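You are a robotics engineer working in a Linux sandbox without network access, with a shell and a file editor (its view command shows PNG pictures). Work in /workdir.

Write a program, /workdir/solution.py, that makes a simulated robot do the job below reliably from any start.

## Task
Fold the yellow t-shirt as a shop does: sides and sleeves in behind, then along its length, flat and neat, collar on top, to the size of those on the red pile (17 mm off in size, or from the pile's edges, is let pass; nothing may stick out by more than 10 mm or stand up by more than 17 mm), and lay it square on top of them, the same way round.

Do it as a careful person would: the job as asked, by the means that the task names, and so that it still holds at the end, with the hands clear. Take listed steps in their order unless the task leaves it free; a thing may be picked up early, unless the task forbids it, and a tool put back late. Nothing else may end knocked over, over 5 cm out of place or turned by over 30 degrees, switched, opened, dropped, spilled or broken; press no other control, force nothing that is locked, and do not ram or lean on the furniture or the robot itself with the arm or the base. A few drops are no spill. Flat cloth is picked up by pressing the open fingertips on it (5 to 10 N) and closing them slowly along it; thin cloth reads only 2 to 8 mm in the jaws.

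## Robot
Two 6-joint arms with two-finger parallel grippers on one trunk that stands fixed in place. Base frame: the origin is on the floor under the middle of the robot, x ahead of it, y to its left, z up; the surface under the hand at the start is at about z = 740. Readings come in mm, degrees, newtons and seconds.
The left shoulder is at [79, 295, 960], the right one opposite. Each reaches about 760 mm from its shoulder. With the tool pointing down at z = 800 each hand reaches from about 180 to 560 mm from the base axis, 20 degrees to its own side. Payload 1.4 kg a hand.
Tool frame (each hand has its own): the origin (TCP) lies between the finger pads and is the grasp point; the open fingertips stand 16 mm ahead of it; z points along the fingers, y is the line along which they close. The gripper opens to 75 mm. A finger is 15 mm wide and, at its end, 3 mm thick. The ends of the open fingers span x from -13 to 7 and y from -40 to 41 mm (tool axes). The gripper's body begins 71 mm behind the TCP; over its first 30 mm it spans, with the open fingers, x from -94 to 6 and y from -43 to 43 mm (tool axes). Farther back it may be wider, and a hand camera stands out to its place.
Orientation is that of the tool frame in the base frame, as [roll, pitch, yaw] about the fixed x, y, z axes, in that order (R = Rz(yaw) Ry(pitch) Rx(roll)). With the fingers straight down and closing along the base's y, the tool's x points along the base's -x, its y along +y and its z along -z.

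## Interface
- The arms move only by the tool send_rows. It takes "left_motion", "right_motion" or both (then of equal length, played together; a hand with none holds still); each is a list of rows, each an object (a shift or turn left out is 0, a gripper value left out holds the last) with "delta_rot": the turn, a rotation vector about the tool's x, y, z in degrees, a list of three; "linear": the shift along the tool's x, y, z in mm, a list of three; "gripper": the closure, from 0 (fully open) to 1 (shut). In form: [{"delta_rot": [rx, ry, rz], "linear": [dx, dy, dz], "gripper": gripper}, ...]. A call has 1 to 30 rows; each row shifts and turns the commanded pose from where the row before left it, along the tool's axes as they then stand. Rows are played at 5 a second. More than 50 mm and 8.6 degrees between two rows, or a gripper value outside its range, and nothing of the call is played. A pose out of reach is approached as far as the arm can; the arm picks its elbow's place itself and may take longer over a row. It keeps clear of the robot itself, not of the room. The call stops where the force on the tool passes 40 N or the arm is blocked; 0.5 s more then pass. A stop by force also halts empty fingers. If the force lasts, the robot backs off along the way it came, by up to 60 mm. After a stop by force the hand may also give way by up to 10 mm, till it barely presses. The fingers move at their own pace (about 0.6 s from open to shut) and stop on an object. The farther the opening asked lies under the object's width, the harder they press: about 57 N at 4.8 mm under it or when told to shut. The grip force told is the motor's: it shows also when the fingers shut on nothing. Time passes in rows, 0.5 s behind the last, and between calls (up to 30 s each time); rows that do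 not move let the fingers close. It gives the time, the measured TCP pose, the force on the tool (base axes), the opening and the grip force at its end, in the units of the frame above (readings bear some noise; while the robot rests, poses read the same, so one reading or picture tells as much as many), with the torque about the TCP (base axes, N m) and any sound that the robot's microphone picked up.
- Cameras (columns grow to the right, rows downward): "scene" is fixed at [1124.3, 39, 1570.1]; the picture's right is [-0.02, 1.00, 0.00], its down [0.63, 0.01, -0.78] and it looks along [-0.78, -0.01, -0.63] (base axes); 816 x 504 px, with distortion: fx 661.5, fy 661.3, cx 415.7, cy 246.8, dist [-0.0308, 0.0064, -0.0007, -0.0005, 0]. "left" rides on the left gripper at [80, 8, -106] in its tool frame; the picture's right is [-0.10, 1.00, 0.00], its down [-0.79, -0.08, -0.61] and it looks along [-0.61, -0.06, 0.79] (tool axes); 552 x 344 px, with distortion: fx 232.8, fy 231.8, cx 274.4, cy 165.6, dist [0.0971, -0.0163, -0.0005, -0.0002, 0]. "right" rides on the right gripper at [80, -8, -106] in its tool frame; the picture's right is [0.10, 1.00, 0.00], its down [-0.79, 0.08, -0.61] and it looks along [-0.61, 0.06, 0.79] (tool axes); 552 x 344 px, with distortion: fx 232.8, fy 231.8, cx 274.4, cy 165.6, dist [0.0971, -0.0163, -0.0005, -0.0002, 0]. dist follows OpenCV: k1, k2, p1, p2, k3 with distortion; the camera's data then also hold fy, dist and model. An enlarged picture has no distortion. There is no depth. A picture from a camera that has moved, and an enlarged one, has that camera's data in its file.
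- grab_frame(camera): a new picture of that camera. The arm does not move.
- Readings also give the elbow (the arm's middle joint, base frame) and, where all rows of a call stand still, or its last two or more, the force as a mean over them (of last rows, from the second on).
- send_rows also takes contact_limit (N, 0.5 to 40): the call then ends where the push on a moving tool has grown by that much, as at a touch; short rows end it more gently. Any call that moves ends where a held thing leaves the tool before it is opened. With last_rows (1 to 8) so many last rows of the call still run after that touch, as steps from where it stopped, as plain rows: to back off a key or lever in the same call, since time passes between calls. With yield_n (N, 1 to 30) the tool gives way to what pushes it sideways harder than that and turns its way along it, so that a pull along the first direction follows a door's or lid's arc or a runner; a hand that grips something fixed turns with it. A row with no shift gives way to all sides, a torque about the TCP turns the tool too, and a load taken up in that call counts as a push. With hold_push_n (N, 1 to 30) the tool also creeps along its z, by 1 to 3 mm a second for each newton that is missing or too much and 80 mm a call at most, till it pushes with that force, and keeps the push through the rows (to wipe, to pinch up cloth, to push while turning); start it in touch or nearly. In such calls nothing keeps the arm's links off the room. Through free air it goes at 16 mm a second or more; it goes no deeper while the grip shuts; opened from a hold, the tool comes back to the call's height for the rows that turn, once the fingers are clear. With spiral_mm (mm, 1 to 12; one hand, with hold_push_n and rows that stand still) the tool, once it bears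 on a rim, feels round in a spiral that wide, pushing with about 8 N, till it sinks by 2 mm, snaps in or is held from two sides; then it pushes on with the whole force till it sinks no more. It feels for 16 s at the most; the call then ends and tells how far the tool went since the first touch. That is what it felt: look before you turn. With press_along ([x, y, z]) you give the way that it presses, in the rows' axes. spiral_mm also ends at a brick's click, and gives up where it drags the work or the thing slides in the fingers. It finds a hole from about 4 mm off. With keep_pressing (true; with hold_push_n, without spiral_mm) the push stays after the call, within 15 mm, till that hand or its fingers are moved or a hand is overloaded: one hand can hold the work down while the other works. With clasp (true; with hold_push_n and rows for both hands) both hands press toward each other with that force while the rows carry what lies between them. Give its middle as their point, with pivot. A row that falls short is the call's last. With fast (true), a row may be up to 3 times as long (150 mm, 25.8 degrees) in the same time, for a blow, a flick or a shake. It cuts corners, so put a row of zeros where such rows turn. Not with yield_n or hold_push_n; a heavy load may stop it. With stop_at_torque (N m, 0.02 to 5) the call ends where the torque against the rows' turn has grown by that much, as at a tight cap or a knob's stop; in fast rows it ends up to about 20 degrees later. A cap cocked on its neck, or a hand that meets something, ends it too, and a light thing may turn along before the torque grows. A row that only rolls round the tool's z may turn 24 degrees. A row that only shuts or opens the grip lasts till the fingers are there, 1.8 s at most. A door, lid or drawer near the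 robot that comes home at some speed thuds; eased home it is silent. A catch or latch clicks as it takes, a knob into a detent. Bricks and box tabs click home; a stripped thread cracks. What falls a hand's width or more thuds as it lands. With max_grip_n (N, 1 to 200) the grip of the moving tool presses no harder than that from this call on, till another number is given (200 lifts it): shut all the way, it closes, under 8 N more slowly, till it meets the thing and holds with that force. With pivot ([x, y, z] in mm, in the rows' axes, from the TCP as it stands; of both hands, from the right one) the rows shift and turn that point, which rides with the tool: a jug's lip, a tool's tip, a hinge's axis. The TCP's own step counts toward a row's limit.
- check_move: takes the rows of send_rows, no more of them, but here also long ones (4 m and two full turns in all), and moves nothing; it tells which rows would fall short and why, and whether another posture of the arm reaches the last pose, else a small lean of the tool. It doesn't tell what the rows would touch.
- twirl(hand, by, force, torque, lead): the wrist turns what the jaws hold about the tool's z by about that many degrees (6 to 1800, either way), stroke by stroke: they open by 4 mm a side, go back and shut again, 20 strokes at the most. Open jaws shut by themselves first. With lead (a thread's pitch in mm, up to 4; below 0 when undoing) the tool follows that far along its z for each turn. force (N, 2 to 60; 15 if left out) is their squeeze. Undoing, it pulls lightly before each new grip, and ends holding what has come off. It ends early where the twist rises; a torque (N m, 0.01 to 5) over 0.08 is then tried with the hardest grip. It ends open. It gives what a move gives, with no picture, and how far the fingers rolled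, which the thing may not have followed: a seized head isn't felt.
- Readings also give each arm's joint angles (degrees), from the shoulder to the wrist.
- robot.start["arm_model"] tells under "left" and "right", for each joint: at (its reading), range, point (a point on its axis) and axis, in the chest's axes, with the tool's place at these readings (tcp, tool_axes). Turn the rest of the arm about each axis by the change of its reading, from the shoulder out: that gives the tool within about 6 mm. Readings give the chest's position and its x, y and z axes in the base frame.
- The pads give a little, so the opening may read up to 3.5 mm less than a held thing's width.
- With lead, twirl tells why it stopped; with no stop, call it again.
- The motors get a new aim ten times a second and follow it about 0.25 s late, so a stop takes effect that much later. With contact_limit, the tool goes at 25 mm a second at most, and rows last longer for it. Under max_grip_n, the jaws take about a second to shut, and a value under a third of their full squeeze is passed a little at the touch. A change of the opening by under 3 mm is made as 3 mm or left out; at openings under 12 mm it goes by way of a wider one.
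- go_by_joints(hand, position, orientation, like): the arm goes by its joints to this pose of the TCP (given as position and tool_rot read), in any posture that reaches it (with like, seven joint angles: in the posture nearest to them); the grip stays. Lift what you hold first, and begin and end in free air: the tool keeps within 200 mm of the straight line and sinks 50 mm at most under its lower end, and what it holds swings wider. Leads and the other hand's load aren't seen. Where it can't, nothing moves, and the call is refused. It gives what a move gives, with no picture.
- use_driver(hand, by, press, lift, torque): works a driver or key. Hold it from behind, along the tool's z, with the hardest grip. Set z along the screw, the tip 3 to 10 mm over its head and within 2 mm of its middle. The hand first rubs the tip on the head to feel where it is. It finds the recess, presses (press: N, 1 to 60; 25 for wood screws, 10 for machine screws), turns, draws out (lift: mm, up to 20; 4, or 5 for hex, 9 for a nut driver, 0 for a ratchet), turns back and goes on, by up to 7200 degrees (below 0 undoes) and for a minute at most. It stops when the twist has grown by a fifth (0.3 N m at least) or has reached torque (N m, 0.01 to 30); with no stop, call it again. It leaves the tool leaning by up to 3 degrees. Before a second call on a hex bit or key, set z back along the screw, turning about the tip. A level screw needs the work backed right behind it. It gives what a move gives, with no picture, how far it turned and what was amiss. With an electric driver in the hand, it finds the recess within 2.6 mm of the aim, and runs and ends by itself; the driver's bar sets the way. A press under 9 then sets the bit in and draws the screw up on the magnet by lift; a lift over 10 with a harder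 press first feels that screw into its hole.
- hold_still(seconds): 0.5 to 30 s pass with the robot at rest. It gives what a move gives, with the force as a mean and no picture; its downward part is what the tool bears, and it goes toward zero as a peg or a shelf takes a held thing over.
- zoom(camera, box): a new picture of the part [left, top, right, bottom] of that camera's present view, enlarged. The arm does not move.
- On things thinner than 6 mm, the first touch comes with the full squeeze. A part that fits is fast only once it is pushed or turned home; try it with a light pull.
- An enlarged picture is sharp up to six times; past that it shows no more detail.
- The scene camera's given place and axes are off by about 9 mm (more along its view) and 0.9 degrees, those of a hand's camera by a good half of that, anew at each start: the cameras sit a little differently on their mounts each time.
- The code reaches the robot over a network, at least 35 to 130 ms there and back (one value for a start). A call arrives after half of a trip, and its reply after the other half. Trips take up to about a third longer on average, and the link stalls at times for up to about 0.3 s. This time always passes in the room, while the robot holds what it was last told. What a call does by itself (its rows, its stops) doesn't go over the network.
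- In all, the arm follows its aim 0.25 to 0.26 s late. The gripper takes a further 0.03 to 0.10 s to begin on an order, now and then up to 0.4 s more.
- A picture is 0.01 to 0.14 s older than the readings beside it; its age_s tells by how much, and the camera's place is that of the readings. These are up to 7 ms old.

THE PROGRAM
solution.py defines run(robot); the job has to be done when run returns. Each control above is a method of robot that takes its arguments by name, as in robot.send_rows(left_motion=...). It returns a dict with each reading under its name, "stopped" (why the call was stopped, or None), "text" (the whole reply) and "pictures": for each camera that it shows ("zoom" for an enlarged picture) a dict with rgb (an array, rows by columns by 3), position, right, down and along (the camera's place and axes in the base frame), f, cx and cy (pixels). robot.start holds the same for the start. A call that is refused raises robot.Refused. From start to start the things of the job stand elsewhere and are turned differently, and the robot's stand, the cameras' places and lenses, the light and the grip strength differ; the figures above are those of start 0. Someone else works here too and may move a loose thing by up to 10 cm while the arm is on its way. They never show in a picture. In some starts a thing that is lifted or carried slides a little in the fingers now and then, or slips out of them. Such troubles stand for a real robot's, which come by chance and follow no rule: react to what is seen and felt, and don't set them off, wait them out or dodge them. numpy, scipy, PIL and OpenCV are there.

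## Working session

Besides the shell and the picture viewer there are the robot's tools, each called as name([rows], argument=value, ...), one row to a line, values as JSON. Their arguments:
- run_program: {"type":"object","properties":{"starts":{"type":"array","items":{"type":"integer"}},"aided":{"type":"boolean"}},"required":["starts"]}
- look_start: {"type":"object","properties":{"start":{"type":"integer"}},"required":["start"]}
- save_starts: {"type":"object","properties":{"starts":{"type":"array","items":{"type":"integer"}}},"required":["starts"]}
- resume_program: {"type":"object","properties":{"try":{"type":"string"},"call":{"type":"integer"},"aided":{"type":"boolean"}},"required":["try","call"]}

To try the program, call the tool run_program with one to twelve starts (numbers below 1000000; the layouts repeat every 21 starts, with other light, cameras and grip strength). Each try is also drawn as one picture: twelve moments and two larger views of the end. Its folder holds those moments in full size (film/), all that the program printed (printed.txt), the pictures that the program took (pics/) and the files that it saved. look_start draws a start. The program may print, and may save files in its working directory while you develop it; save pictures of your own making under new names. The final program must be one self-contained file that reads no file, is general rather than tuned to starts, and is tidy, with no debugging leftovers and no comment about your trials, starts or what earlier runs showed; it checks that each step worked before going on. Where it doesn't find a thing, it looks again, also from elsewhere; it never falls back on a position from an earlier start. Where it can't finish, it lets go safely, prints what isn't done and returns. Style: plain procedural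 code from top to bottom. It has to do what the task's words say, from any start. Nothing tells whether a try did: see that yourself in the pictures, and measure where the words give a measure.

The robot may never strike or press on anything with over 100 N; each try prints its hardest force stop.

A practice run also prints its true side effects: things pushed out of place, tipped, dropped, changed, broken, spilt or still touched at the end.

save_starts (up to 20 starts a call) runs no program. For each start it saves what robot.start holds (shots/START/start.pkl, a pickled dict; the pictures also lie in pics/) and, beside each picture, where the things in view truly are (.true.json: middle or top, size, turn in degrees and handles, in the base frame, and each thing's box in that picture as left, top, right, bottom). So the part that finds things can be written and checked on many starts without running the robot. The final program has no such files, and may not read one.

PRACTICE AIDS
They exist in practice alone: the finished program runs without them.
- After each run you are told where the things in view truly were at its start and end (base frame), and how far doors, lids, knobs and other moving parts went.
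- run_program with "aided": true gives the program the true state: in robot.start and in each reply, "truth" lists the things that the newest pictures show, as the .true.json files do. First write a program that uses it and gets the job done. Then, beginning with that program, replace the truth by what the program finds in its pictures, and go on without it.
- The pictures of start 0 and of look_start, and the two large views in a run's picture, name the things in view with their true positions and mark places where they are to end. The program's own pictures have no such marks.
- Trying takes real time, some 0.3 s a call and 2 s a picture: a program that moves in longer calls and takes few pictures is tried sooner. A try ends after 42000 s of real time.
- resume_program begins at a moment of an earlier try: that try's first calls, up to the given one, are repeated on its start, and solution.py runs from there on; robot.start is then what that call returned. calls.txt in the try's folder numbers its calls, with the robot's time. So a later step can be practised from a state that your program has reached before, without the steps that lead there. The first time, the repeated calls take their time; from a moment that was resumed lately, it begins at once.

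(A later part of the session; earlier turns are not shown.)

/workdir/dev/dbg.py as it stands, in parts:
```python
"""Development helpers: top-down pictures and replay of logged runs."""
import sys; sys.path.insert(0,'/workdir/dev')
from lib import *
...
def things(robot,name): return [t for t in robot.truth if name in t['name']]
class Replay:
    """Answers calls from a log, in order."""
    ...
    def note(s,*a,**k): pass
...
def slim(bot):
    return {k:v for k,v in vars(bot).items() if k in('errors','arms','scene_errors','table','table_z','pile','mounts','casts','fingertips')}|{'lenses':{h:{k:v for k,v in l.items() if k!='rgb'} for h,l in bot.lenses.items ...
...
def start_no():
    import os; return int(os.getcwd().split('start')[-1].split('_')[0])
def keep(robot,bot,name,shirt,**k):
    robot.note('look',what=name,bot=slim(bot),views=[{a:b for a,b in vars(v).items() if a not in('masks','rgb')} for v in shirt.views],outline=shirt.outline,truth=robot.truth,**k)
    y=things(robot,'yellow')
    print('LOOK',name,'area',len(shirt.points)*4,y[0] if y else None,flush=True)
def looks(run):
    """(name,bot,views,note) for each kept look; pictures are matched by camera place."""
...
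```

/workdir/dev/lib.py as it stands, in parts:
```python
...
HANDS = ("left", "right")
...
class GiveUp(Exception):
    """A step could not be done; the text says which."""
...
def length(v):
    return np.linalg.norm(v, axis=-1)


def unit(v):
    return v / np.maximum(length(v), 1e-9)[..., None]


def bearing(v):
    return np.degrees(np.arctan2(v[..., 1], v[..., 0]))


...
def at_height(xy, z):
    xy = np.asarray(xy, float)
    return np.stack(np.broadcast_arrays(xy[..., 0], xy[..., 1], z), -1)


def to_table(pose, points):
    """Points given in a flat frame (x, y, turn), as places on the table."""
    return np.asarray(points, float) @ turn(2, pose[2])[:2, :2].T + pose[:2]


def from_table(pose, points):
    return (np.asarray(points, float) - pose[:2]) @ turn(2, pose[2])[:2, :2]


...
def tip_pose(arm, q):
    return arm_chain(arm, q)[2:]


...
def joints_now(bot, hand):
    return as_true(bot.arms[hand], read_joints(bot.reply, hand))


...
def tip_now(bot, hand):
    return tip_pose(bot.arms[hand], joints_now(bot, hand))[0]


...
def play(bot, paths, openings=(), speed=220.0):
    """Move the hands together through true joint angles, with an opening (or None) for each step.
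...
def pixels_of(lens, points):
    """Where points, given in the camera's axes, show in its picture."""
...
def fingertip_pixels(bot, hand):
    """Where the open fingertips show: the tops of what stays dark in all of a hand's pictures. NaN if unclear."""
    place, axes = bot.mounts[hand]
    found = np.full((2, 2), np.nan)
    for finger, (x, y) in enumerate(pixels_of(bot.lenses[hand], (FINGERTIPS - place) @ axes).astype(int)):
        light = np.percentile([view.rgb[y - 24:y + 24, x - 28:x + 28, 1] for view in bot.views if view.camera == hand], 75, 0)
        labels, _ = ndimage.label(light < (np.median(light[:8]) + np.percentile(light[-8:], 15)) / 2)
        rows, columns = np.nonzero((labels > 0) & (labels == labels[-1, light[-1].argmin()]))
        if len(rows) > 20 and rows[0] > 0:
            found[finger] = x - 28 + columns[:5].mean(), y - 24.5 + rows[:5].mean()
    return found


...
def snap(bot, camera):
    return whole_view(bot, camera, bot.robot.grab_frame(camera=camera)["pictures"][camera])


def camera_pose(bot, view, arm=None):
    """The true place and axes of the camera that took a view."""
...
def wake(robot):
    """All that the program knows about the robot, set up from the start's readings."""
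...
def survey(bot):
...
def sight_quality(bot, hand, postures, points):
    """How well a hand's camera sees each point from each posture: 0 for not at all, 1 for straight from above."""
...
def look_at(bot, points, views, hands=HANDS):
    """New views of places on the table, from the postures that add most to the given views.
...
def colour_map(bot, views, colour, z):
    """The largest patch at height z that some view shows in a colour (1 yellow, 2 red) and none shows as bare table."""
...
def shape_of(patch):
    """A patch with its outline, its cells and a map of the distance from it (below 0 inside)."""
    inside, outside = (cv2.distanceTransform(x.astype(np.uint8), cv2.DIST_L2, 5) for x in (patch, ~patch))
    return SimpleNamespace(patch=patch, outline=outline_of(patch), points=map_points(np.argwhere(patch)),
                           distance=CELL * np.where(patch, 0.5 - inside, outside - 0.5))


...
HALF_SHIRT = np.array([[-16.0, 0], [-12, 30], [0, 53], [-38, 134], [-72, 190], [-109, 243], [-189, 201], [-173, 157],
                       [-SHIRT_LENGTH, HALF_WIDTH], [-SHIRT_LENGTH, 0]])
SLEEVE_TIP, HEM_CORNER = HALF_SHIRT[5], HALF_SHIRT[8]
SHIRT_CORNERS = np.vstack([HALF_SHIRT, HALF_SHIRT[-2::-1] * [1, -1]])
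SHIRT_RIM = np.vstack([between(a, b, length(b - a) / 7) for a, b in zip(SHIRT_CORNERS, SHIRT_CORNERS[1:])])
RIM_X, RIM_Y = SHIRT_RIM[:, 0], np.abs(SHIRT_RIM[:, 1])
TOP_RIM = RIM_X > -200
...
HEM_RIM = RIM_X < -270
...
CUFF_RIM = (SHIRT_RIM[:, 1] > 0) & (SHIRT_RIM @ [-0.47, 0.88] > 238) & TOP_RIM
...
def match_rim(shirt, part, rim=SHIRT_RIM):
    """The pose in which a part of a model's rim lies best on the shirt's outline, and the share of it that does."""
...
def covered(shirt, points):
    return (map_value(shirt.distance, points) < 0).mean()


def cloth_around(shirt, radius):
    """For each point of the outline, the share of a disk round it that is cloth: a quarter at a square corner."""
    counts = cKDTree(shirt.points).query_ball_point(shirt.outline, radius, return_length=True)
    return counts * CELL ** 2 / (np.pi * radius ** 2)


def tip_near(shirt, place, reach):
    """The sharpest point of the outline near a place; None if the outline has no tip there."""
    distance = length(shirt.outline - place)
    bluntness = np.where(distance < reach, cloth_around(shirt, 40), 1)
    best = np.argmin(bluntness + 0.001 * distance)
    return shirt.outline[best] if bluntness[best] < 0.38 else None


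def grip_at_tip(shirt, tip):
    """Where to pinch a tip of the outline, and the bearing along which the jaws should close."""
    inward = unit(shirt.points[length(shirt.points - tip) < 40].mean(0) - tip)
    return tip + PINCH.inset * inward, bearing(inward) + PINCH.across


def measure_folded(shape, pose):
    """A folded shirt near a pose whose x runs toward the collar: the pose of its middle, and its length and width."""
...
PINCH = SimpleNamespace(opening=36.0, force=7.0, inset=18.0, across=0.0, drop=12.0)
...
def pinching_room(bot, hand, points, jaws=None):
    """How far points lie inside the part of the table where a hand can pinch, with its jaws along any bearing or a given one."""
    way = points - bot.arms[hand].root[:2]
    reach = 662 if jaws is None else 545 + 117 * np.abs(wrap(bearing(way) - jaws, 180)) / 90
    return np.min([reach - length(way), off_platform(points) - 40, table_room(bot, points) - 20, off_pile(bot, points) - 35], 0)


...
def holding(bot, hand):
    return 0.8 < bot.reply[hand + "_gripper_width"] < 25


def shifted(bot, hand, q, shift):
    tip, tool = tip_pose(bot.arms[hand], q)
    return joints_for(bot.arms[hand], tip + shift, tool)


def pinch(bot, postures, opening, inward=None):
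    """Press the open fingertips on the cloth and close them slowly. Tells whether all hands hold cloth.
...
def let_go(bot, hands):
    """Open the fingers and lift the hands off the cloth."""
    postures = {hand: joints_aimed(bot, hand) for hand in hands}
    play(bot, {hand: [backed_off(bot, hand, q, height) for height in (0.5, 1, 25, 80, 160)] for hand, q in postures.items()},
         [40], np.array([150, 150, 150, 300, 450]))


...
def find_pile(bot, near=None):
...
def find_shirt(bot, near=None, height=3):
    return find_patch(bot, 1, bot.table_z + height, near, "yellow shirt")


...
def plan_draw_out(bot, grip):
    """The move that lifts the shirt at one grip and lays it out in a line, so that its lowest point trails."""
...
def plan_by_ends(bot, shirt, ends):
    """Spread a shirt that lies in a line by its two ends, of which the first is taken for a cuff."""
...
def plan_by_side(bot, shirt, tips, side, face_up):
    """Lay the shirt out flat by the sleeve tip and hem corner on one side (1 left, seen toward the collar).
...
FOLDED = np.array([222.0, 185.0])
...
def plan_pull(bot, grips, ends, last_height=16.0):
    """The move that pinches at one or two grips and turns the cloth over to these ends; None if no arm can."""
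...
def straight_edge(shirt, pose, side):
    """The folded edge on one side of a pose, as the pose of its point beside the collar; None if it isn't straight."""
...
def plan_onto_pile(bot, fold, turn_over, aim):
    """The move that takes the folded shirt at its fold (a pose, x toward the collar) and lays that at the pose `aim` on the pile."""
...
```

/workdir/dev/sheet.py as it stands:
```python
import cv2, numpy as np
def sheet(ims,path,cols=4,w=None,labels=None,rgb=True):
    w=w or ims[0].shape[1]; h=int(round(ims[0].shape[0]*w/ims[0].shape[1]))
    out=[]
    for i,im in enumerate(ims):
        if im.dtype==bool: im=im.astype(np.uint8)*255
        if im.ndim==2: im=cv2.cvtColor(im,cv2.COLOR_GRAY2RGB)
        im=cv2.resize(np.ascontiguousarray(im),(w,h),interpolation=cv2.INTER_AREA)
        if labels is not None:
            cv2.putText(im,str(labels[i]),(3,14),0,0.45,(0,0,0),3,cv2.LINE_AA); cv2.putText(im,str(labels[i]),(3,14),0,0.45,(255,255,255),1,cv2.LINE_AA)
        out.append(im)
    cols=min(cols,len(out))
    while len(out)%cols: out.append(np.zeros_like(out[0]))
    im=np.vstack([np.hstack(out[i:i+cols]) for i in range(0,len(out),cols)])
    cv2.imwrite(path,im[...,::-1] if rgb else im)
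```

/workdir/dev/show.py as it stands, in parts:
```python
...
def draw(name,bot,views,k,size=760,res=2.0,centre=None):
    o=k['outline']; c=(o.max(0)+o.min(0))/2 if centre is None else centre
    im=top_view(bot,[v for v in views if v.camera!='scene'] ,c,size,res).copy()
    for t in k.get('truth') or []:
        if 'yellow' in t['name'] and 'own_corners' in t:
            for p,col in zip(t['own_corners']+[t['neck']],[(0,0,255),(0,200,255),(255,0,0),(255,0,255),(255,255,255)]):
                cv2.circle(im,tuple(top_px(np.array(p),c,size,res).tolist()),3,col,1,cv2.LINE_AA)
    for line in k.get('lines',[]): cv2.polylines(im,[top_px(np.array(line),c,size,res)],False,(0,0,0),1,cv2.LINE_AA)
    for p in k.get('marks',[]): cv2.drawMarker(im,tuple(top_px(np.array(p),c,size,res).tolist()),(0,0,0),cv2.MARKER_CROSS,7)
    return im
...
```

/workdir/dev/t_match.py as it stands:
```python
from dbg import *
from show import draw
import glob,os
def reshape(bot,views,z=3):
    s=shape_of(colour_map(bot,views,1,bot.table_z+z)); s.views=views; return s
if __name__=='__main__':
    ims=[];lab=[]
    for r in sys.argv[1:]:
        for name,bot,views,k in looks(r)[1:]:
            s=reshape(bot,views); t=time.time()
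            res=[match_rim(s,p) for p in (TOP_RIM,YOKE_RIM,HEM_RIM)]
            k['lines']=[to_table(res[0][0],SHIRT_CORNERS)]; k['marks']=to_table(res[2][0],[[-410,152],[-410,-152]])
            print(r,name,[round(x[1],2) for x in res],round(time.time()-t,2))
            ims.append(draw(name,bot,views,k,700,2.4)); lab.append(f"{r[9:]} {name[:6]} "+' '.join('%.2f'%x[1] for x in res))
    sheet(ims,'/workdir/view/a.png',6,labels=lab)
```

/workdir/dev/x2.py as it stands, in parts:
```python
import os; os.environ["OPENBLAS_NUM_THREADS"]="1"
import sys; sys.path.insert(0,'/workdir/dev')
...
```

```bash
cd /workdir/dev; cat > x3.py <<'E'
import os; os.environ["OPENBLAS_NUM_THREADS"]="1"
import sys; sys.path.insert(0,'/workdir/dev')
from dbg import *
def look(bot,name,near,height=3,**k):
    s=find_shirt(bot,near,height); keep(bot.robot,bot,name,s,**k); return s
def true_face(bot,pose):
    c=np.array(things(bot.robot,'yellow')[0]['own_corners'])[:,:2]
    y=from_table(pose,c)[:,1]
    return bool(y[3]>y[2])
def collar_zoom(bot,pose,tag):
    pts=at_height(to_table(pose,[[x,y] for x in (10,-90) for y in (-80,80)]),bot.table_z+3)
    for again in range(2):
        qual={h:sight_quality(bot,h,joints_now(bot,h)[None],pts).min() for h in HANDS}; h=max(qual,key=qual.get)
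        if qual[h]>0.6 or again: break
        look_at(bot,pts[:,:2],[])
    v=snap(bot,h); C,A=camera_pose(bot,v); px=pixels_of(v.lens,(pts-C)@A)
    box=np.clip(np.r_[px.min(0)-4,px.max(0)+4],0,[551,343,551,343]).astype(int).tolist()
    try: p=bot.robot.zoom(camera=h,box=box)['pictures']['zoom']
    except Exception as e: print('zoom',e); return
    bot.robot.note('collar',bot=slim(bot),hand=h,q=v.q,pose=pose,face=true_face(bot,pose),tag=tag)
def do(bot,move,name,inward=None,mirror=False):
    print('MOVE',name,'strain %.1f'%move.strain,'cost',getattr(move,'cost',None),getattr(move,'lay',''),{h:(tip_pose(bot.arms[h],move.starts[h])[0],tip_pose(bot.arms[h],move.paths[h][-1])[0]) for h in move.paths})
    ok=pinch(bot,move.starts,move.opening,inward)
    for h in move.paths:
        bot.robot.grab_frame(camera=h); off=tip_now(bot,h)-tip_pose(bot.arms[h],move.starts[h])[0]; print('  got',h,off)
        if mirror:
            off[2]=0; w=np.r_[move.way,0]; shift=off-2*w*(off@w); n=len(move.paths[h])
            move.paths[h]=shifted(bot,h,move.paths[h],off+(shift-off)*np.linspace(0,1,n+1)[1:,None])
    if ok:
        n=len(move.paths[h]); cuts={'side':[0,7,14,n],'carry':[0,4,11,14,n]}.get(name,[0,n//2,n]); sp=np.broadcast_to(move.speeds,n)
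        for a,b in zip(cuts,cuts[1:]):
            if b>a and ok:
                ok=play(bot,{h:p[a:b] for h,p in move.paths.items()},speed=sp[a:b]) and all(holding(bot,h) for h in move.paths)
                bot.robot.grab_frame(camera='scene')
        for h in move.paths: bot.robot.grab_frame(camera=h); print('  laid',h,tip_now(bot,h)-tip_pose(bot.arms[h],move.paths[h][-1])[0])
    let_go(bot,move.paths); print('  carried',ok)
    return ok
def inside(pose,x0,x1,half): return to_table(pose,np.mgrid[x0:x1:15,-half:half+1:15].reshape(2,-1).T)
def spread(bot,V):
    shirt=look(bot,'heap',None,8); last=None; kind=None
    for step in range(9):
        move=None
        if kind=='side':
            pose,share=match_rim(shirt,SHIRT_RIM[:,1]*last.side>-40) if last.folds else match_rim(shirt,RIM_X<1)
            print('FLAT',pose,share,'planned',last.pose,'folds',last.folds)
            bot.robot.note('flat',pose=pose,share=share)
            if share>0.62:
                collar_zoom(bot,pose,'flat')
                if last.folds: return shirt,pose,[last.side]
                if not true_face(bot,pose): return shirt,pose,[-last.side,last.side]
        if kind in('ends','side') or step>0 and len(shirt.points)*4>85000:
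            top,ts=match_rim(shirt,TOP_RIM); hem,hs=match_rim(shirt,HEM_RIM); cov=covered(shirt,inside(top,-170,-45,120))
            print('MATCH top %.2f cov %.2f hem %.2f'%(ts,cov,hs))
            for pose,good in sorted([(top,ts-0.42 if cov>0.9 else -1),(hem,hs-0.72)],key=lambda x:-x[1]):
                if good<0 or move: continue
                collar_zoom(bot,pose,'top' if pose is top else 'hem'); opts=[]
                for side in (1,-1):
                    tips=[tip_near(shirt,to_table(pose,p*[1,side]),r) for p,r in ((SLEEVE_TIP,50),(HEM_CORNER,70))]
                    print(' tips',side,tips)
                    if all(t is not None for t in tips) and 265<length(tips[0]-tips[1])<385:
                        PINCH.across=V.across; opts.append(plan_by_side(bot,shirt,tips,side,true_face(bot,pose))); PINCH.across=0
                opts=[m for m in opts if m]
                if opts: move=min(opts,key=lambda m:m.cost); new='side'
        if not move and kind=='draw':
            x=from_table(last.lay,shirt.outline)[:,0]; ends=[shirt.outline[x.argmax()],shirt.outline[x.argmin()]]
            ends=[e if (t:=tip_near(shirt,e,25)) is None else t for e in ends]; print('LINE',length(ends[0]-ends[1]))
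            if length(ends[0]-ends[1])>435: move=plan_by_ends(bot,shirt,ends); new='ends'
        if not move:
            blunt=cloth_around(shirt,40)+np.maximum(25-np.max([pinching_room(bot,h,shirt.outline) for h in HANDS],0),0)/100
            if kind=='draw': blunt+=0.001*(from_table(last.lay,shirt.outline)[:,0]-x.min())
            if kind is None:
                pose,share=match_rim(shirt,CUFF_RIM); blunt+=0.004*np.min([length(shirt.outline-c) for c in to_table(pose,HALF_SHIRT[5:7])],0)
            move=plan_draw_out(bot,grip_at_tip(shirt,shirt.outline[blunt.argmin()])); new='draw'
        ok=do(bot,move,new); last=move; kind=new if ok else 'failed'
        shirt=look(bot,f'{new} {ok}',move.lying if ok else shirt.outline,6 if new=='draw' else 3,marks=[tip_pose(bot.arms[h],move.paths[h][-1])[0] for h in move.paths],lines=[to_table(move.pose,SHIRT_CORNERS)] if new=='side' else [])
    raise GiveUp('not spread')
@guarded
def run(robot):
    v=[1,2,4,5,6,7,8,9,10,12,15,18].index(start_no()%21)
    V=SimpleNamespace(back=v%2==1,cuff=['anchor','across','plain'][v%3],small=(v//2)%2==1,collar_over=v in(3,4,10),across=90 if v in(2,5,8,11) else 0); print(V)
    bot=wake(robot); bot.fold_back=V.back; survey(bot); find_pile(bot); print('PILE',bot.pile,things(robot,'red'))
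    shirt,pose,sides=spread(bot,V)
    opening,inset=(26,12) if V.small else (36,17)
    for side in sides:
        line=np.r_[to_table(pose,[0,side*FOLDED[1]/2]),pose[2]]
        if side==sides[-1]:
            edge=straight_edge(shirt,pose,-side); print('EDGE',None if edge is None else (from_table(pose,edge[:2]),from_table(pose,to_table(edge,[-430,0]))))
            if edge is not None and abs(edge[2]-pose[2])<5: line=np.r_[to_table(edge,[0,side*FOLDED[1]]),edge[2]]
        cuff=to_table(pose,[-149,222*side]); near=shirt.outline[length(shirt.outline-cuff).argmin()]
        inward=unit(shirt.points[length(shirt.points-near)<35].mean(0)-near); grip=near+inset*inward; print('CUFF',length(near-cuff))
        anchor=V.cuff=='anchor'; ref=grip+inward*(opening/2-2) if anchor else grip
        end=to_table(line,from_table(line,grip)*[1,-1]+[0,8*side])
        move=plan_pull(bot,[(grip,bearing(inward)+90*(V.cuff=='across'))],[end]); move.opening=opening
        ok=do(bot,move,'sleeve',inward if anchor else None,True)
        shirt=look(bot,f'sleeve {V.cuff} {opening}',shirt.outline,7,lines=[to_table(pose,SHIRT_CORNERS),to_table(line,[[0,0],[-430,0]])],marks=[grip,end])
    strip,size=measure_folded(shirt,np.r_[to_table(pose,[-215,0]),pose[2]]); print('STRIP',strip,size)
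    top=np.r_[to_table(strip,[size[0]/2,0]),strip[2]]; F=FOLDED[0]+5
    if V.collar_over: a=-16-inset; b=-2*F-a
    else: a=inset-size[0]; b=-2*F-a
    grip,end=to_table(top,[[a,0],[b,0]])
    move=plan_pull(bot,[(grip,top[2])],[end],20); move.opening=opening
    ok=do(bot,move,'length',move.way if V.cuff!='plain' else None,True)
    shirt=look(bot,f'length {V.collar_over}',shirt.outline,10,lines=[to_table(top,[[0,92],[-222,92],[-222,-92],[0,-92]])],marks=[grip,end])
    guess=np.r_[to_table(top,[-333,0]),top[2]+180] if V.collar_over else np.r_[to_table(top,[-111,0]),top[2]]
    pack,size=measure_folded(shirt,guess); print('PACK',pack,size)
    fold=np.r_[to_table(pack,[-size[0]/2,0]),pack[2]]
    aim=np.r_[to_table(bot.pile.pose,[-size[0]/2,0]),bot.pile.pose[2]]
    move=plan_onto_pile(bot,fold,not V.collar_over,aim)
    ok=do(bot,move,'carry')
    box=to_table(bot.pile.pose,bot.pile.size/2*[[1,1],[1,-1],[-1,-1],[-1,1],[1,1]])
    shirt=look(bot,'placed',box,52,lines=[box],marks=[tip_pose(bot.arms[h],move.paths[h][-1])[0] for h in move.paths])
    pack,size=measure_folded(shirt,bot.pile.pose); print('PLACED',from_table(bot.pile.pose,pack[:2]),pack[2]-bot.pile.pose[2],size,things(robot,'red'))
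E
cat > t_x3.py <<'E'
# dry run of x3's logic on a fake robot that obeys perfectly and shows logged pictures is too costly; check the pieces instead
from dbg import *
from t_match import reshape
import x3
L=looks('007_start1'); 
for name,bot,views,k in L:
    s=reshape(bot,views); bot.fold_back=True; bot.pile=SimpleNamespace(pose=np.r_[493,-376,-19.],size=np.array([220.,184]),top=782.)
    top,ts=match_rim(s,TOP_RIM); hem,hs=match_rim(s,HEM_RIM); cov=covered(s,x3.inside(top,-170,-45,120)); print(name,round(ts,2),cov,round(hs,2))
    if name[:6] in('stage2','stage3'):
        pose=top if name[:6]=='stage2' else hem
        for side in (1,-1):
            tips=[tip_near(s,to_table(pose,p*[1,side]),r) for p,r in ((SLEEVE_TIP,50),(HEM_CORNER,70))]; print(side,tips)
            if all(t is not None for t in tips):
                for f in (True,False):
                    m=plan_by_side(bot,s,tips,side,f); print(f,m and (m.lay,m.side,m.cost,m.strain,m.pose,m.folds))
name,bot,views,k=looks('009_start1')[-1]; s=reshape(bot,views); print(measure_folded(s,np.r_[450,70,177.]), straight_edge(s,np.r_[249,76,177.],1))
R=Replay('007_start1'); bot=wake(R); survey(bot)
import lib
name,b2,views,k=L[0]
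lib.find_patch=lambda bot,c,z,near,name: shape_of(colour_map(bot,bot.views,c,z))
find_pile(bot); print(bot.pile)
E
./py t_x3.py
```

```text
heap 0.24 0.6928104575163399 0.28
stage0 True 0.28 0.8627450980392157 0.48
stage1 True 0.3 1.0 0.5
stage2 True 0.68 1.0 0.48
1 [array([565.9, 184.7]), array([284. , 305.9])]
True (array([280. ,  40. , 172.5]), 1, np.float64(3.7836530534889725), np.float64(6.856328329057792), array([ 479. , -194.4,  -82.1]), True)
False (array([700. ,  40. ,   7.5]), -1, np.float64(2.537213762592994), np.float64(6.68588788175589), array([ 501. , -194.4,  -97.9]), True)
-1 [array([ 284. , -210.5]), None]
stage3 True 0.31 0.9411764705882353 0.95
1 [array([ 250.7, -166. ]), array([571.9, -67.4])]
True (array([280. ,  40. , 172.5]), 1, np.float64(2.4346939750461507), np.float64(3.9721123498863307), array([ 479. , -194.4,  -82.1]), True)
False (array([700. ,  40. ,   7.5]), -1, np.float64(1.3305414080336044), np.float64(4.030316242700504), array([ 501. , -194.4,  -97.9]), True)
-1 [array([256.1, 279.9]), array([552. , 235.3])]
True None
False None
(array([457.3,  61.7, 178.5]), array([430.1, 149.4])) [245.4   8.2 175. ]
namespace(pose=array([ 486.6, -374.8,  339.8]), size=array([221. , 178.3]), top=np.float64(782.040740091326))
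```

```bash
cd /workdir; cp dev/x3.py solution.py
```

```text
(no output)
```

run_program(starts=[1,2,4,5,6,7,8,9,10,12,15,18], aided=true)

```text
start 1: the program ran to its end; ended at 307 s after 276 calls; force stops 0; side effects: none; picture: runs/010_start1/film.png
truly, at the start (base frame, mm): yellow t-shirt middle [508.0, -76.0, 773.0], its own corners (two of the hem, then the upper outer ends) [[446.0, -58.0, 741.0], [480.0, -75.0, 741.0], [513.0, -173.0, 741.0], [475.0, 11.0, 741.0]], the middle of its top edge [599.0, -112.0, 741.0], 22% lying open; folded red t-shirt middle [493.0, -376.0, 771.0], turned -109.0 degrees; folded red t-shirt middle [491.0, -370.0, 750.0], turned -112.0 degrees
truly, at the end (base frame, mm): yellow t-shirt middle [525.0, -384.0, 801.0], its own corners (two of the hem, then the upper outer ends) [[561.0, -375.0, 789.0], [511.0, -436.0, 790.0], [604.0, -442.0, 758.0], [603.0, -383.0, 787.0]], the middle of its top edge [608.0, -421.0, 770.0], 24% lying open; folded red t-shirt middle [493.0, -376.0, 771.0], turned -109.0 degrees; folded red t-shirt middle [491.0, -370.0, 750.0], turned -112.0 degrees

start 2: the program ran to its end; ended at 249 s after 214 calls; force stops 0; side effects: none; picture: runs/010_start2/film.png
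truly, at the start (base frame, mm): yellow t-shirt middle [394.0, 143.0, 772.0], its own corners (two of the hem, then the upper outer ends) [[329.0, 145.0, 741.0], [366.0, 137.0, 741.0], [422.0, 50.0, 741.0], [341.0, 220.0, 741.0]], the middle of its top edge [491.0, 130.0, 741.0], 22% lying open; folded red t-shirt middle [426.0, -261.0, 771.0], turned -92.0 degrees; folded red t-shirt middle [425.0, -260.0, 750.0], turned -95.0 degrees
truly, at the end (base frame, mm): yellow t-shirt middle [590.0, 60.0, 747.0], its own corners (two of the hem, then the upper outer ends) [[430.0, 97.0, 742.0], [629.0, 336.0, 742.0], [408.0, 99.0, 748.0], [617.0, -134.0, 748.0]], the middle of its top edge [580.0, -96.0, 747.0], 54% lying open

start 4: the program ran to its end; ended at 231 s after 210 calls; force stops 0; side effects: none; picture: runs/010_start4/film.png
truly, at the start (base frame, mm): yellow t-shirt middle [561.0, 57.0, 773.0], its own corners (two of the hem, then the upper outer ends) [[498.0, 71.0, 741.0], [533.0, 56.0, 741.0], [573.0, -39.0, 741.0], [522.0, 142.0, 741.0]], the middle of its top edge [654.0, 28.0, 741.0], 22% lying open; folded red t-shirt middle [441.0, -298.0, 771.0], turned -76.0 degrees; folded red t-shirt middle [439.0, -289.0, 750.0], turned -79.0 degrees
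truly, at the end (base frame, mm): yellow t-shirt middle [467.0, 128.0, 745.0], its own corners (two of the hem, then the upper outer ends) [[288.0, 315.0, 746.0], [533.0, 338.0, 742.0], [722.0, 78.0, 750.0], [285.0, -31.0, 750.0]], the middle of its top edge [500.0, -63.0, 745.0], 88% lying open; folded red t-shirt middle [441.0, -298.0, 771.0], turned -76.0 degrees

start 5: the program ran to its end; ended at 246 s after 213 calls; force stops 0; side effects: none; picture: runs/010_start5/film.png
truly, at the start (base frame, mm): yellow t-shirt middle [461.0, -253.0, 773.0], its own corners (two of the hem, then the upper outer ends) [[401.0, -230.0, 741.0], [434.0, -250.0, 741.0], [460.0, -349.0, 741.0], [434.0, -163.0, 741.0]], the middle of its top edge [550.0, -294.0, 741.0], 22% lying open; folded red t-shirt middle [522.0, -508.0, 771.0], turned -80.0 degrees; folded red t-shirt middle [522.0, -499.0, 750.0], turned -82.0 degrees
truly, at the end (base frame, mm): yellow t-shirt middle [551.0, -493.0, 799.0], its own corners (two of the hem, then the upper outer ends) [[655.0, -432.0, 742.0], [589.0, -556.0, 790.0], [521.0, -537.0, 811.0], [603.0, -377.0, 748.0]], the middle of its top edge [598.0, -530.0, 832.0], 24% lying open; folded red t-shirt middle [522.0, -508.0, 771.0], turned -80.0 degrees; folded red t-shirt middle [522.0, -499.0, 750.0], turned -82.0 degrees

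start 6: the program ran to its end; ended at 245 s after 201 calls; force stops 0; side effects: none; picture: runs/010_start6/film.png
truly, at the start (base frame, mm): yellow t-shirt middle [535.0, 56.0, 772.0], its own corners (two of the hem, then the upper outer ends) [[471.0, 50.0, 741.0], [508.0, 47.0, 741.0], [577.0, -31.0, 741.0], [470.0, 125.0, 741.0]], the middle of its top edge [632.0, 59.0, 741.0], 22% lying open; folded red t-shirt middle [405.0, -262.0, 771.0], turned -87.0 degrees; folded red t-shirt middle [405.0, -258.0, 750.0], turned -90.0 degrees
truly, at the end (base frame, mm): yellow t-shirt middle [585.0, 100.0, 748.0], its own corners (two of the hem, then the upper outer ends) [[617.0, 331.0, 745.0], [504.0, 119.0, 744.0], [696.0, -133.0, 756.0], [394.0, 209.0, 749.0]], the middle of its top edge [504.0, -31.0, 742.0], 57% lying open; folded red t-shirt middle [405.0, -262.0, 771.0], turned -87.0 degrees; folded red t-shirt middle [405.0, -258.0, 750.0], turned -90.0 degrees

start 7: the program ran to its end; ended at 216 s after 207 calls; force stops 0; side effects: none; picture: runs/010_start7/film.png
truly, at the start (base frame, mm): yellow t-shirt middle [507.0, 12.0, 772.0], its own corners (two of the hem, then the upper outer ends) [[443.0, 13.0, 741.0], [481.0, 5.0, 741.0], [538.0, -80.0, 741.0], [453.0, 88.0, 741.0]], the middle of its top edge [605.0, 1.0, 741.0], 22% lying open; folded red t-shirt middle [459.0, -360.0, 771.0], turned -92.0 degrees; folded red t-shirt middle [457.0, -359.0, 750.0], turned -94.0 degrees
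truly, at the end (base frame, mm): yellow t-shirt middle [487.0, -358.0, 802.0], its own corners (two of the hem, then the upper outer ends) [[508.0, -364.0, 783.0], [510.0, -444.0, 787.0], [535.0, -353.0, 794.0], [580.0, -307.0, 745.0]], the middle of its top edge [578.0, -377.0, 774.0], 25% lying open; folded red t-shirt middle [459.0, -360.0, 771.0], turned -92.0 degrees; folded red t-shirt middle [457.0, -359.0, 750.0], turned -94.0 degrees

start 8: the program ran to its end; ended at 270 s after 231 calls; force stops 0; side effects: none; picture: runs/010_start8/film.png
truly, at the start (base frame, mm): yellow t-shirt middle [484.0, 98.0, 772.0], its own corners (two of the hem, then the upper outer ends) [[419.0, 100.0, 741.0], [456.0, 92.0, 741.0], [513.0, 5.0, 741.0], [430.0, 174.0, 741.0]], the middle of its top edge [581.0, 86.0, 741.0], 22% lying open; folded red t-shirt middle [506.0, -257.0, 771.0], turned -71.0 degrees; folded red t-shirt middle [504.0, -252.0, 750.0], turned -73.0 degrees
truly, at the end (base frame, mm): yellow t-shirt middle [532.0, 110.0, 746.0], its own corners (two of the hem, then the upper outer ends) [[713.0, -33.0, 742.0], [453.0, -76.0, 749.0], [275.0, 101.0, 748.0], [713.0, 291.0, 745.0]], the middle of its top edge [462.0, 275.0, 742.0], 85% lying open; folded red t-shirt middle [506.0, -257.0, 771.0], turned -71.0 degrees

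start 9: the program ran to its end; ended at 227 s after 204 calls; force stops 0; side effects: none; picture: runs/010_start9/film.png
truly, at the start (base frame, mm): yellow t-shirt middle [505.0, -5.0, 773.0], its own corners (two of the hem, then the upper outer ends) [[447.0, 22.0, 741.0], [478.0, 0.0, 741.0], [496.0, -101.0, 741.0], [486.0, 86.0, 741.0]], the middle of its top edge [590.0, -54.0, 741.0], 22% lying open; folded red t-shirt middle [436.0, -361.0, 771.0], turned -67.0 degrees; folded red t-shirt middle [433.0, -359.0, 750.0], turned -69.0 degrees
truly, at the end (base frame, mm): yellow t-shirt middle [433.0, 343.0, 751.0], its own corners (two of the hem, then the upper outer ends) [[491.0, 385.0, 741.0], [338.0, 213.0, 742.0], [431.0, 128.0, 747.0], [491.0, 574.0, 756.0]], the middle of its top edge [368.0, 367.0, 765.0], 39% lying open

start 10: the program ran to its end; ended at 261 s after 231 calls; force stops 0; side effects: none; picture: runs/010_start10/film.png
truly, at the start (base frame, mm): yellow t-shirt middle [513.0, -39.0, 772.0], its own corners (two of the hem, then the upper outer ends) [[456.0, -8.0, 741.0], [486.0, -32.0, 741.0], [498.0, -134.0, 741.0], [499.0, 54.0, 741.0]], the middle of its top edge [594.0, -93.0, 741.0], 22% lying open; folded red t-shirt middle [399.0, -309.0, 771.0], turned -76.0 degrees; folded red t-shirt middle [397.0, -300.0, 750.0], turned -78.0 degrees
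truly, at the end (base frame, mm): yellow t-shirt middle [514.0, 66.0, 750.0], its own corners (two of the hem, then the upper outer ends) [[444.0, -13.0, 757.0], [330.0, 234.0, 765.0], [453.0, 33.0, 741.0], [765.0, 20.0, 752.0]], the middle of its top edge [539.0, -98.0, 757.0], 52% lying open; folded red t-shirt middle [399.0, -309.0, 771.0], turned -76.0 degrees; folded red t-shirt middle [397.0, -300.0, 750.0], turned -78.0 degrees

start 12: the program ran to its end; ended at 278 s after 247 calls; force stops 0; side effects: none; picture: runs/010_start12/film.png
truly, at the start (base frame, mm): yellow t-shirt middle [482.0, -128.0, 772.0], its own corners (two of the hem, then the upper outer ends) [[419.0, -145.0, 741.0], [457.0, -141.0, 741.0], [537.0, -208.0, 741.0], [408.0, -70.0, 741.0]], the middle of its top edge [578.0, -111.0, 741.0], 23% lying open; folded red t-shirt middle [466.0, -403.0, 771.0], turned -81.0 degrees; folded red t-shirt middle [466.0, -394.0, 750.0], turned -84.0 degrees
truly, at the end (base frame, mm): yellow t-shirt middle [483.0, -395.0, 803.0], its own corners (two of the hem, then the upper outer ends) [[550.0, -443.0, 787.0], [518.0, -453.0, 783.0], [552.0, -349.0, 800.0], [484.0, -357.0, 804.0]], the middle of its top edge [570.0, -374.0, 793.0], 23% lying open; folded red t-shirt middle [466.0, -403.0, 771.0], turned -81.0 degrees; folded red t-shirt middle [466.0, -394.0, 750.0], turned -84.0 degrees

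start 15: the program ran to its end; ended at 249 s after 217 calls; force stops 0; side effects: none; picture: runs/010_start15/film.png
truly, at the start (base frame, mm): yellow t-shirt middle [546.0, 124.0, 773.0], its own corners (two of the hem, then the upper outer ends) [[483.0, 137.0, 741.0], [518.0, 123.0, 741.0], [559.0, 28.0, 741.0], [506.0, 209.0, 741.0]], the middle of its top edge [640.0, 96.0, 741.0], 22% lying open; folded red t-shirt middle [548.0, -281.0, 771.0], turned -94.0 degrees; folded red t-shirt middle [546.0, -281.0, 750.0], turned -97.0 degrees
truly, at the end (base frame, mm): yellow t-shirt middle [556.0, 209.0, 751.0], its own corners (two of the hem, then the upper outer ends) [[545.0, -35.0, 760.0], [521.0, 238.0, 761.0], [494.0, 418.0, 741.0], [484.0, 233.0, 771.0]], the middle of its top edge [547.0, 329.0, 757.0], 40% lying open; folded red t-shirt middle [548.0, -281.0, 771.0], turned -94.0 degrees; folded red t-shirt middle [546.0, -281.0, 750.0], turned -97.0 degrees

start 18: the program ran to its end; ended at 248 s after 215 calls; force stops 0; side effects: none; picture: runs/010_start18/film.png
truly, at the start (base frame, mm): yellow t-shirt middle [433.0, -186.0, 772.0], its own corners (two of the hem, then the upper outer ends) [[370.0, -170.0, 741.0], [405.0, -186.0, 741.0], [442.0, -282.0, 741.0], [396.0, -100.0, 741.0]], the middle of its top edge [525.0, -217.0, 741.0], 22% lying open; folded red t-shirt middle [469.0, -453.0, 771.0], turned -58.0 degrees; folded red t-shirt middle [465.0, -455.0, 750.0], turned -61.0 degrees
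truly, at the end (base frame, mm): yellow t-shirt middle [597.0, -24.0, 746.0], its own corners (two of the hem, then the upper outer ends) [[647.0, 220.0, 761.0], [560.0, 21.0, 742.0], [679.0, -271.0, 743.0], [400.0, 105.0, 741.0]], the middle of its top edge [469.0, -143.0, 742.0], 68% lying open; folded red t-shirt middle [469.0, -453.0, 771.0], turned -58.0 degrees
```

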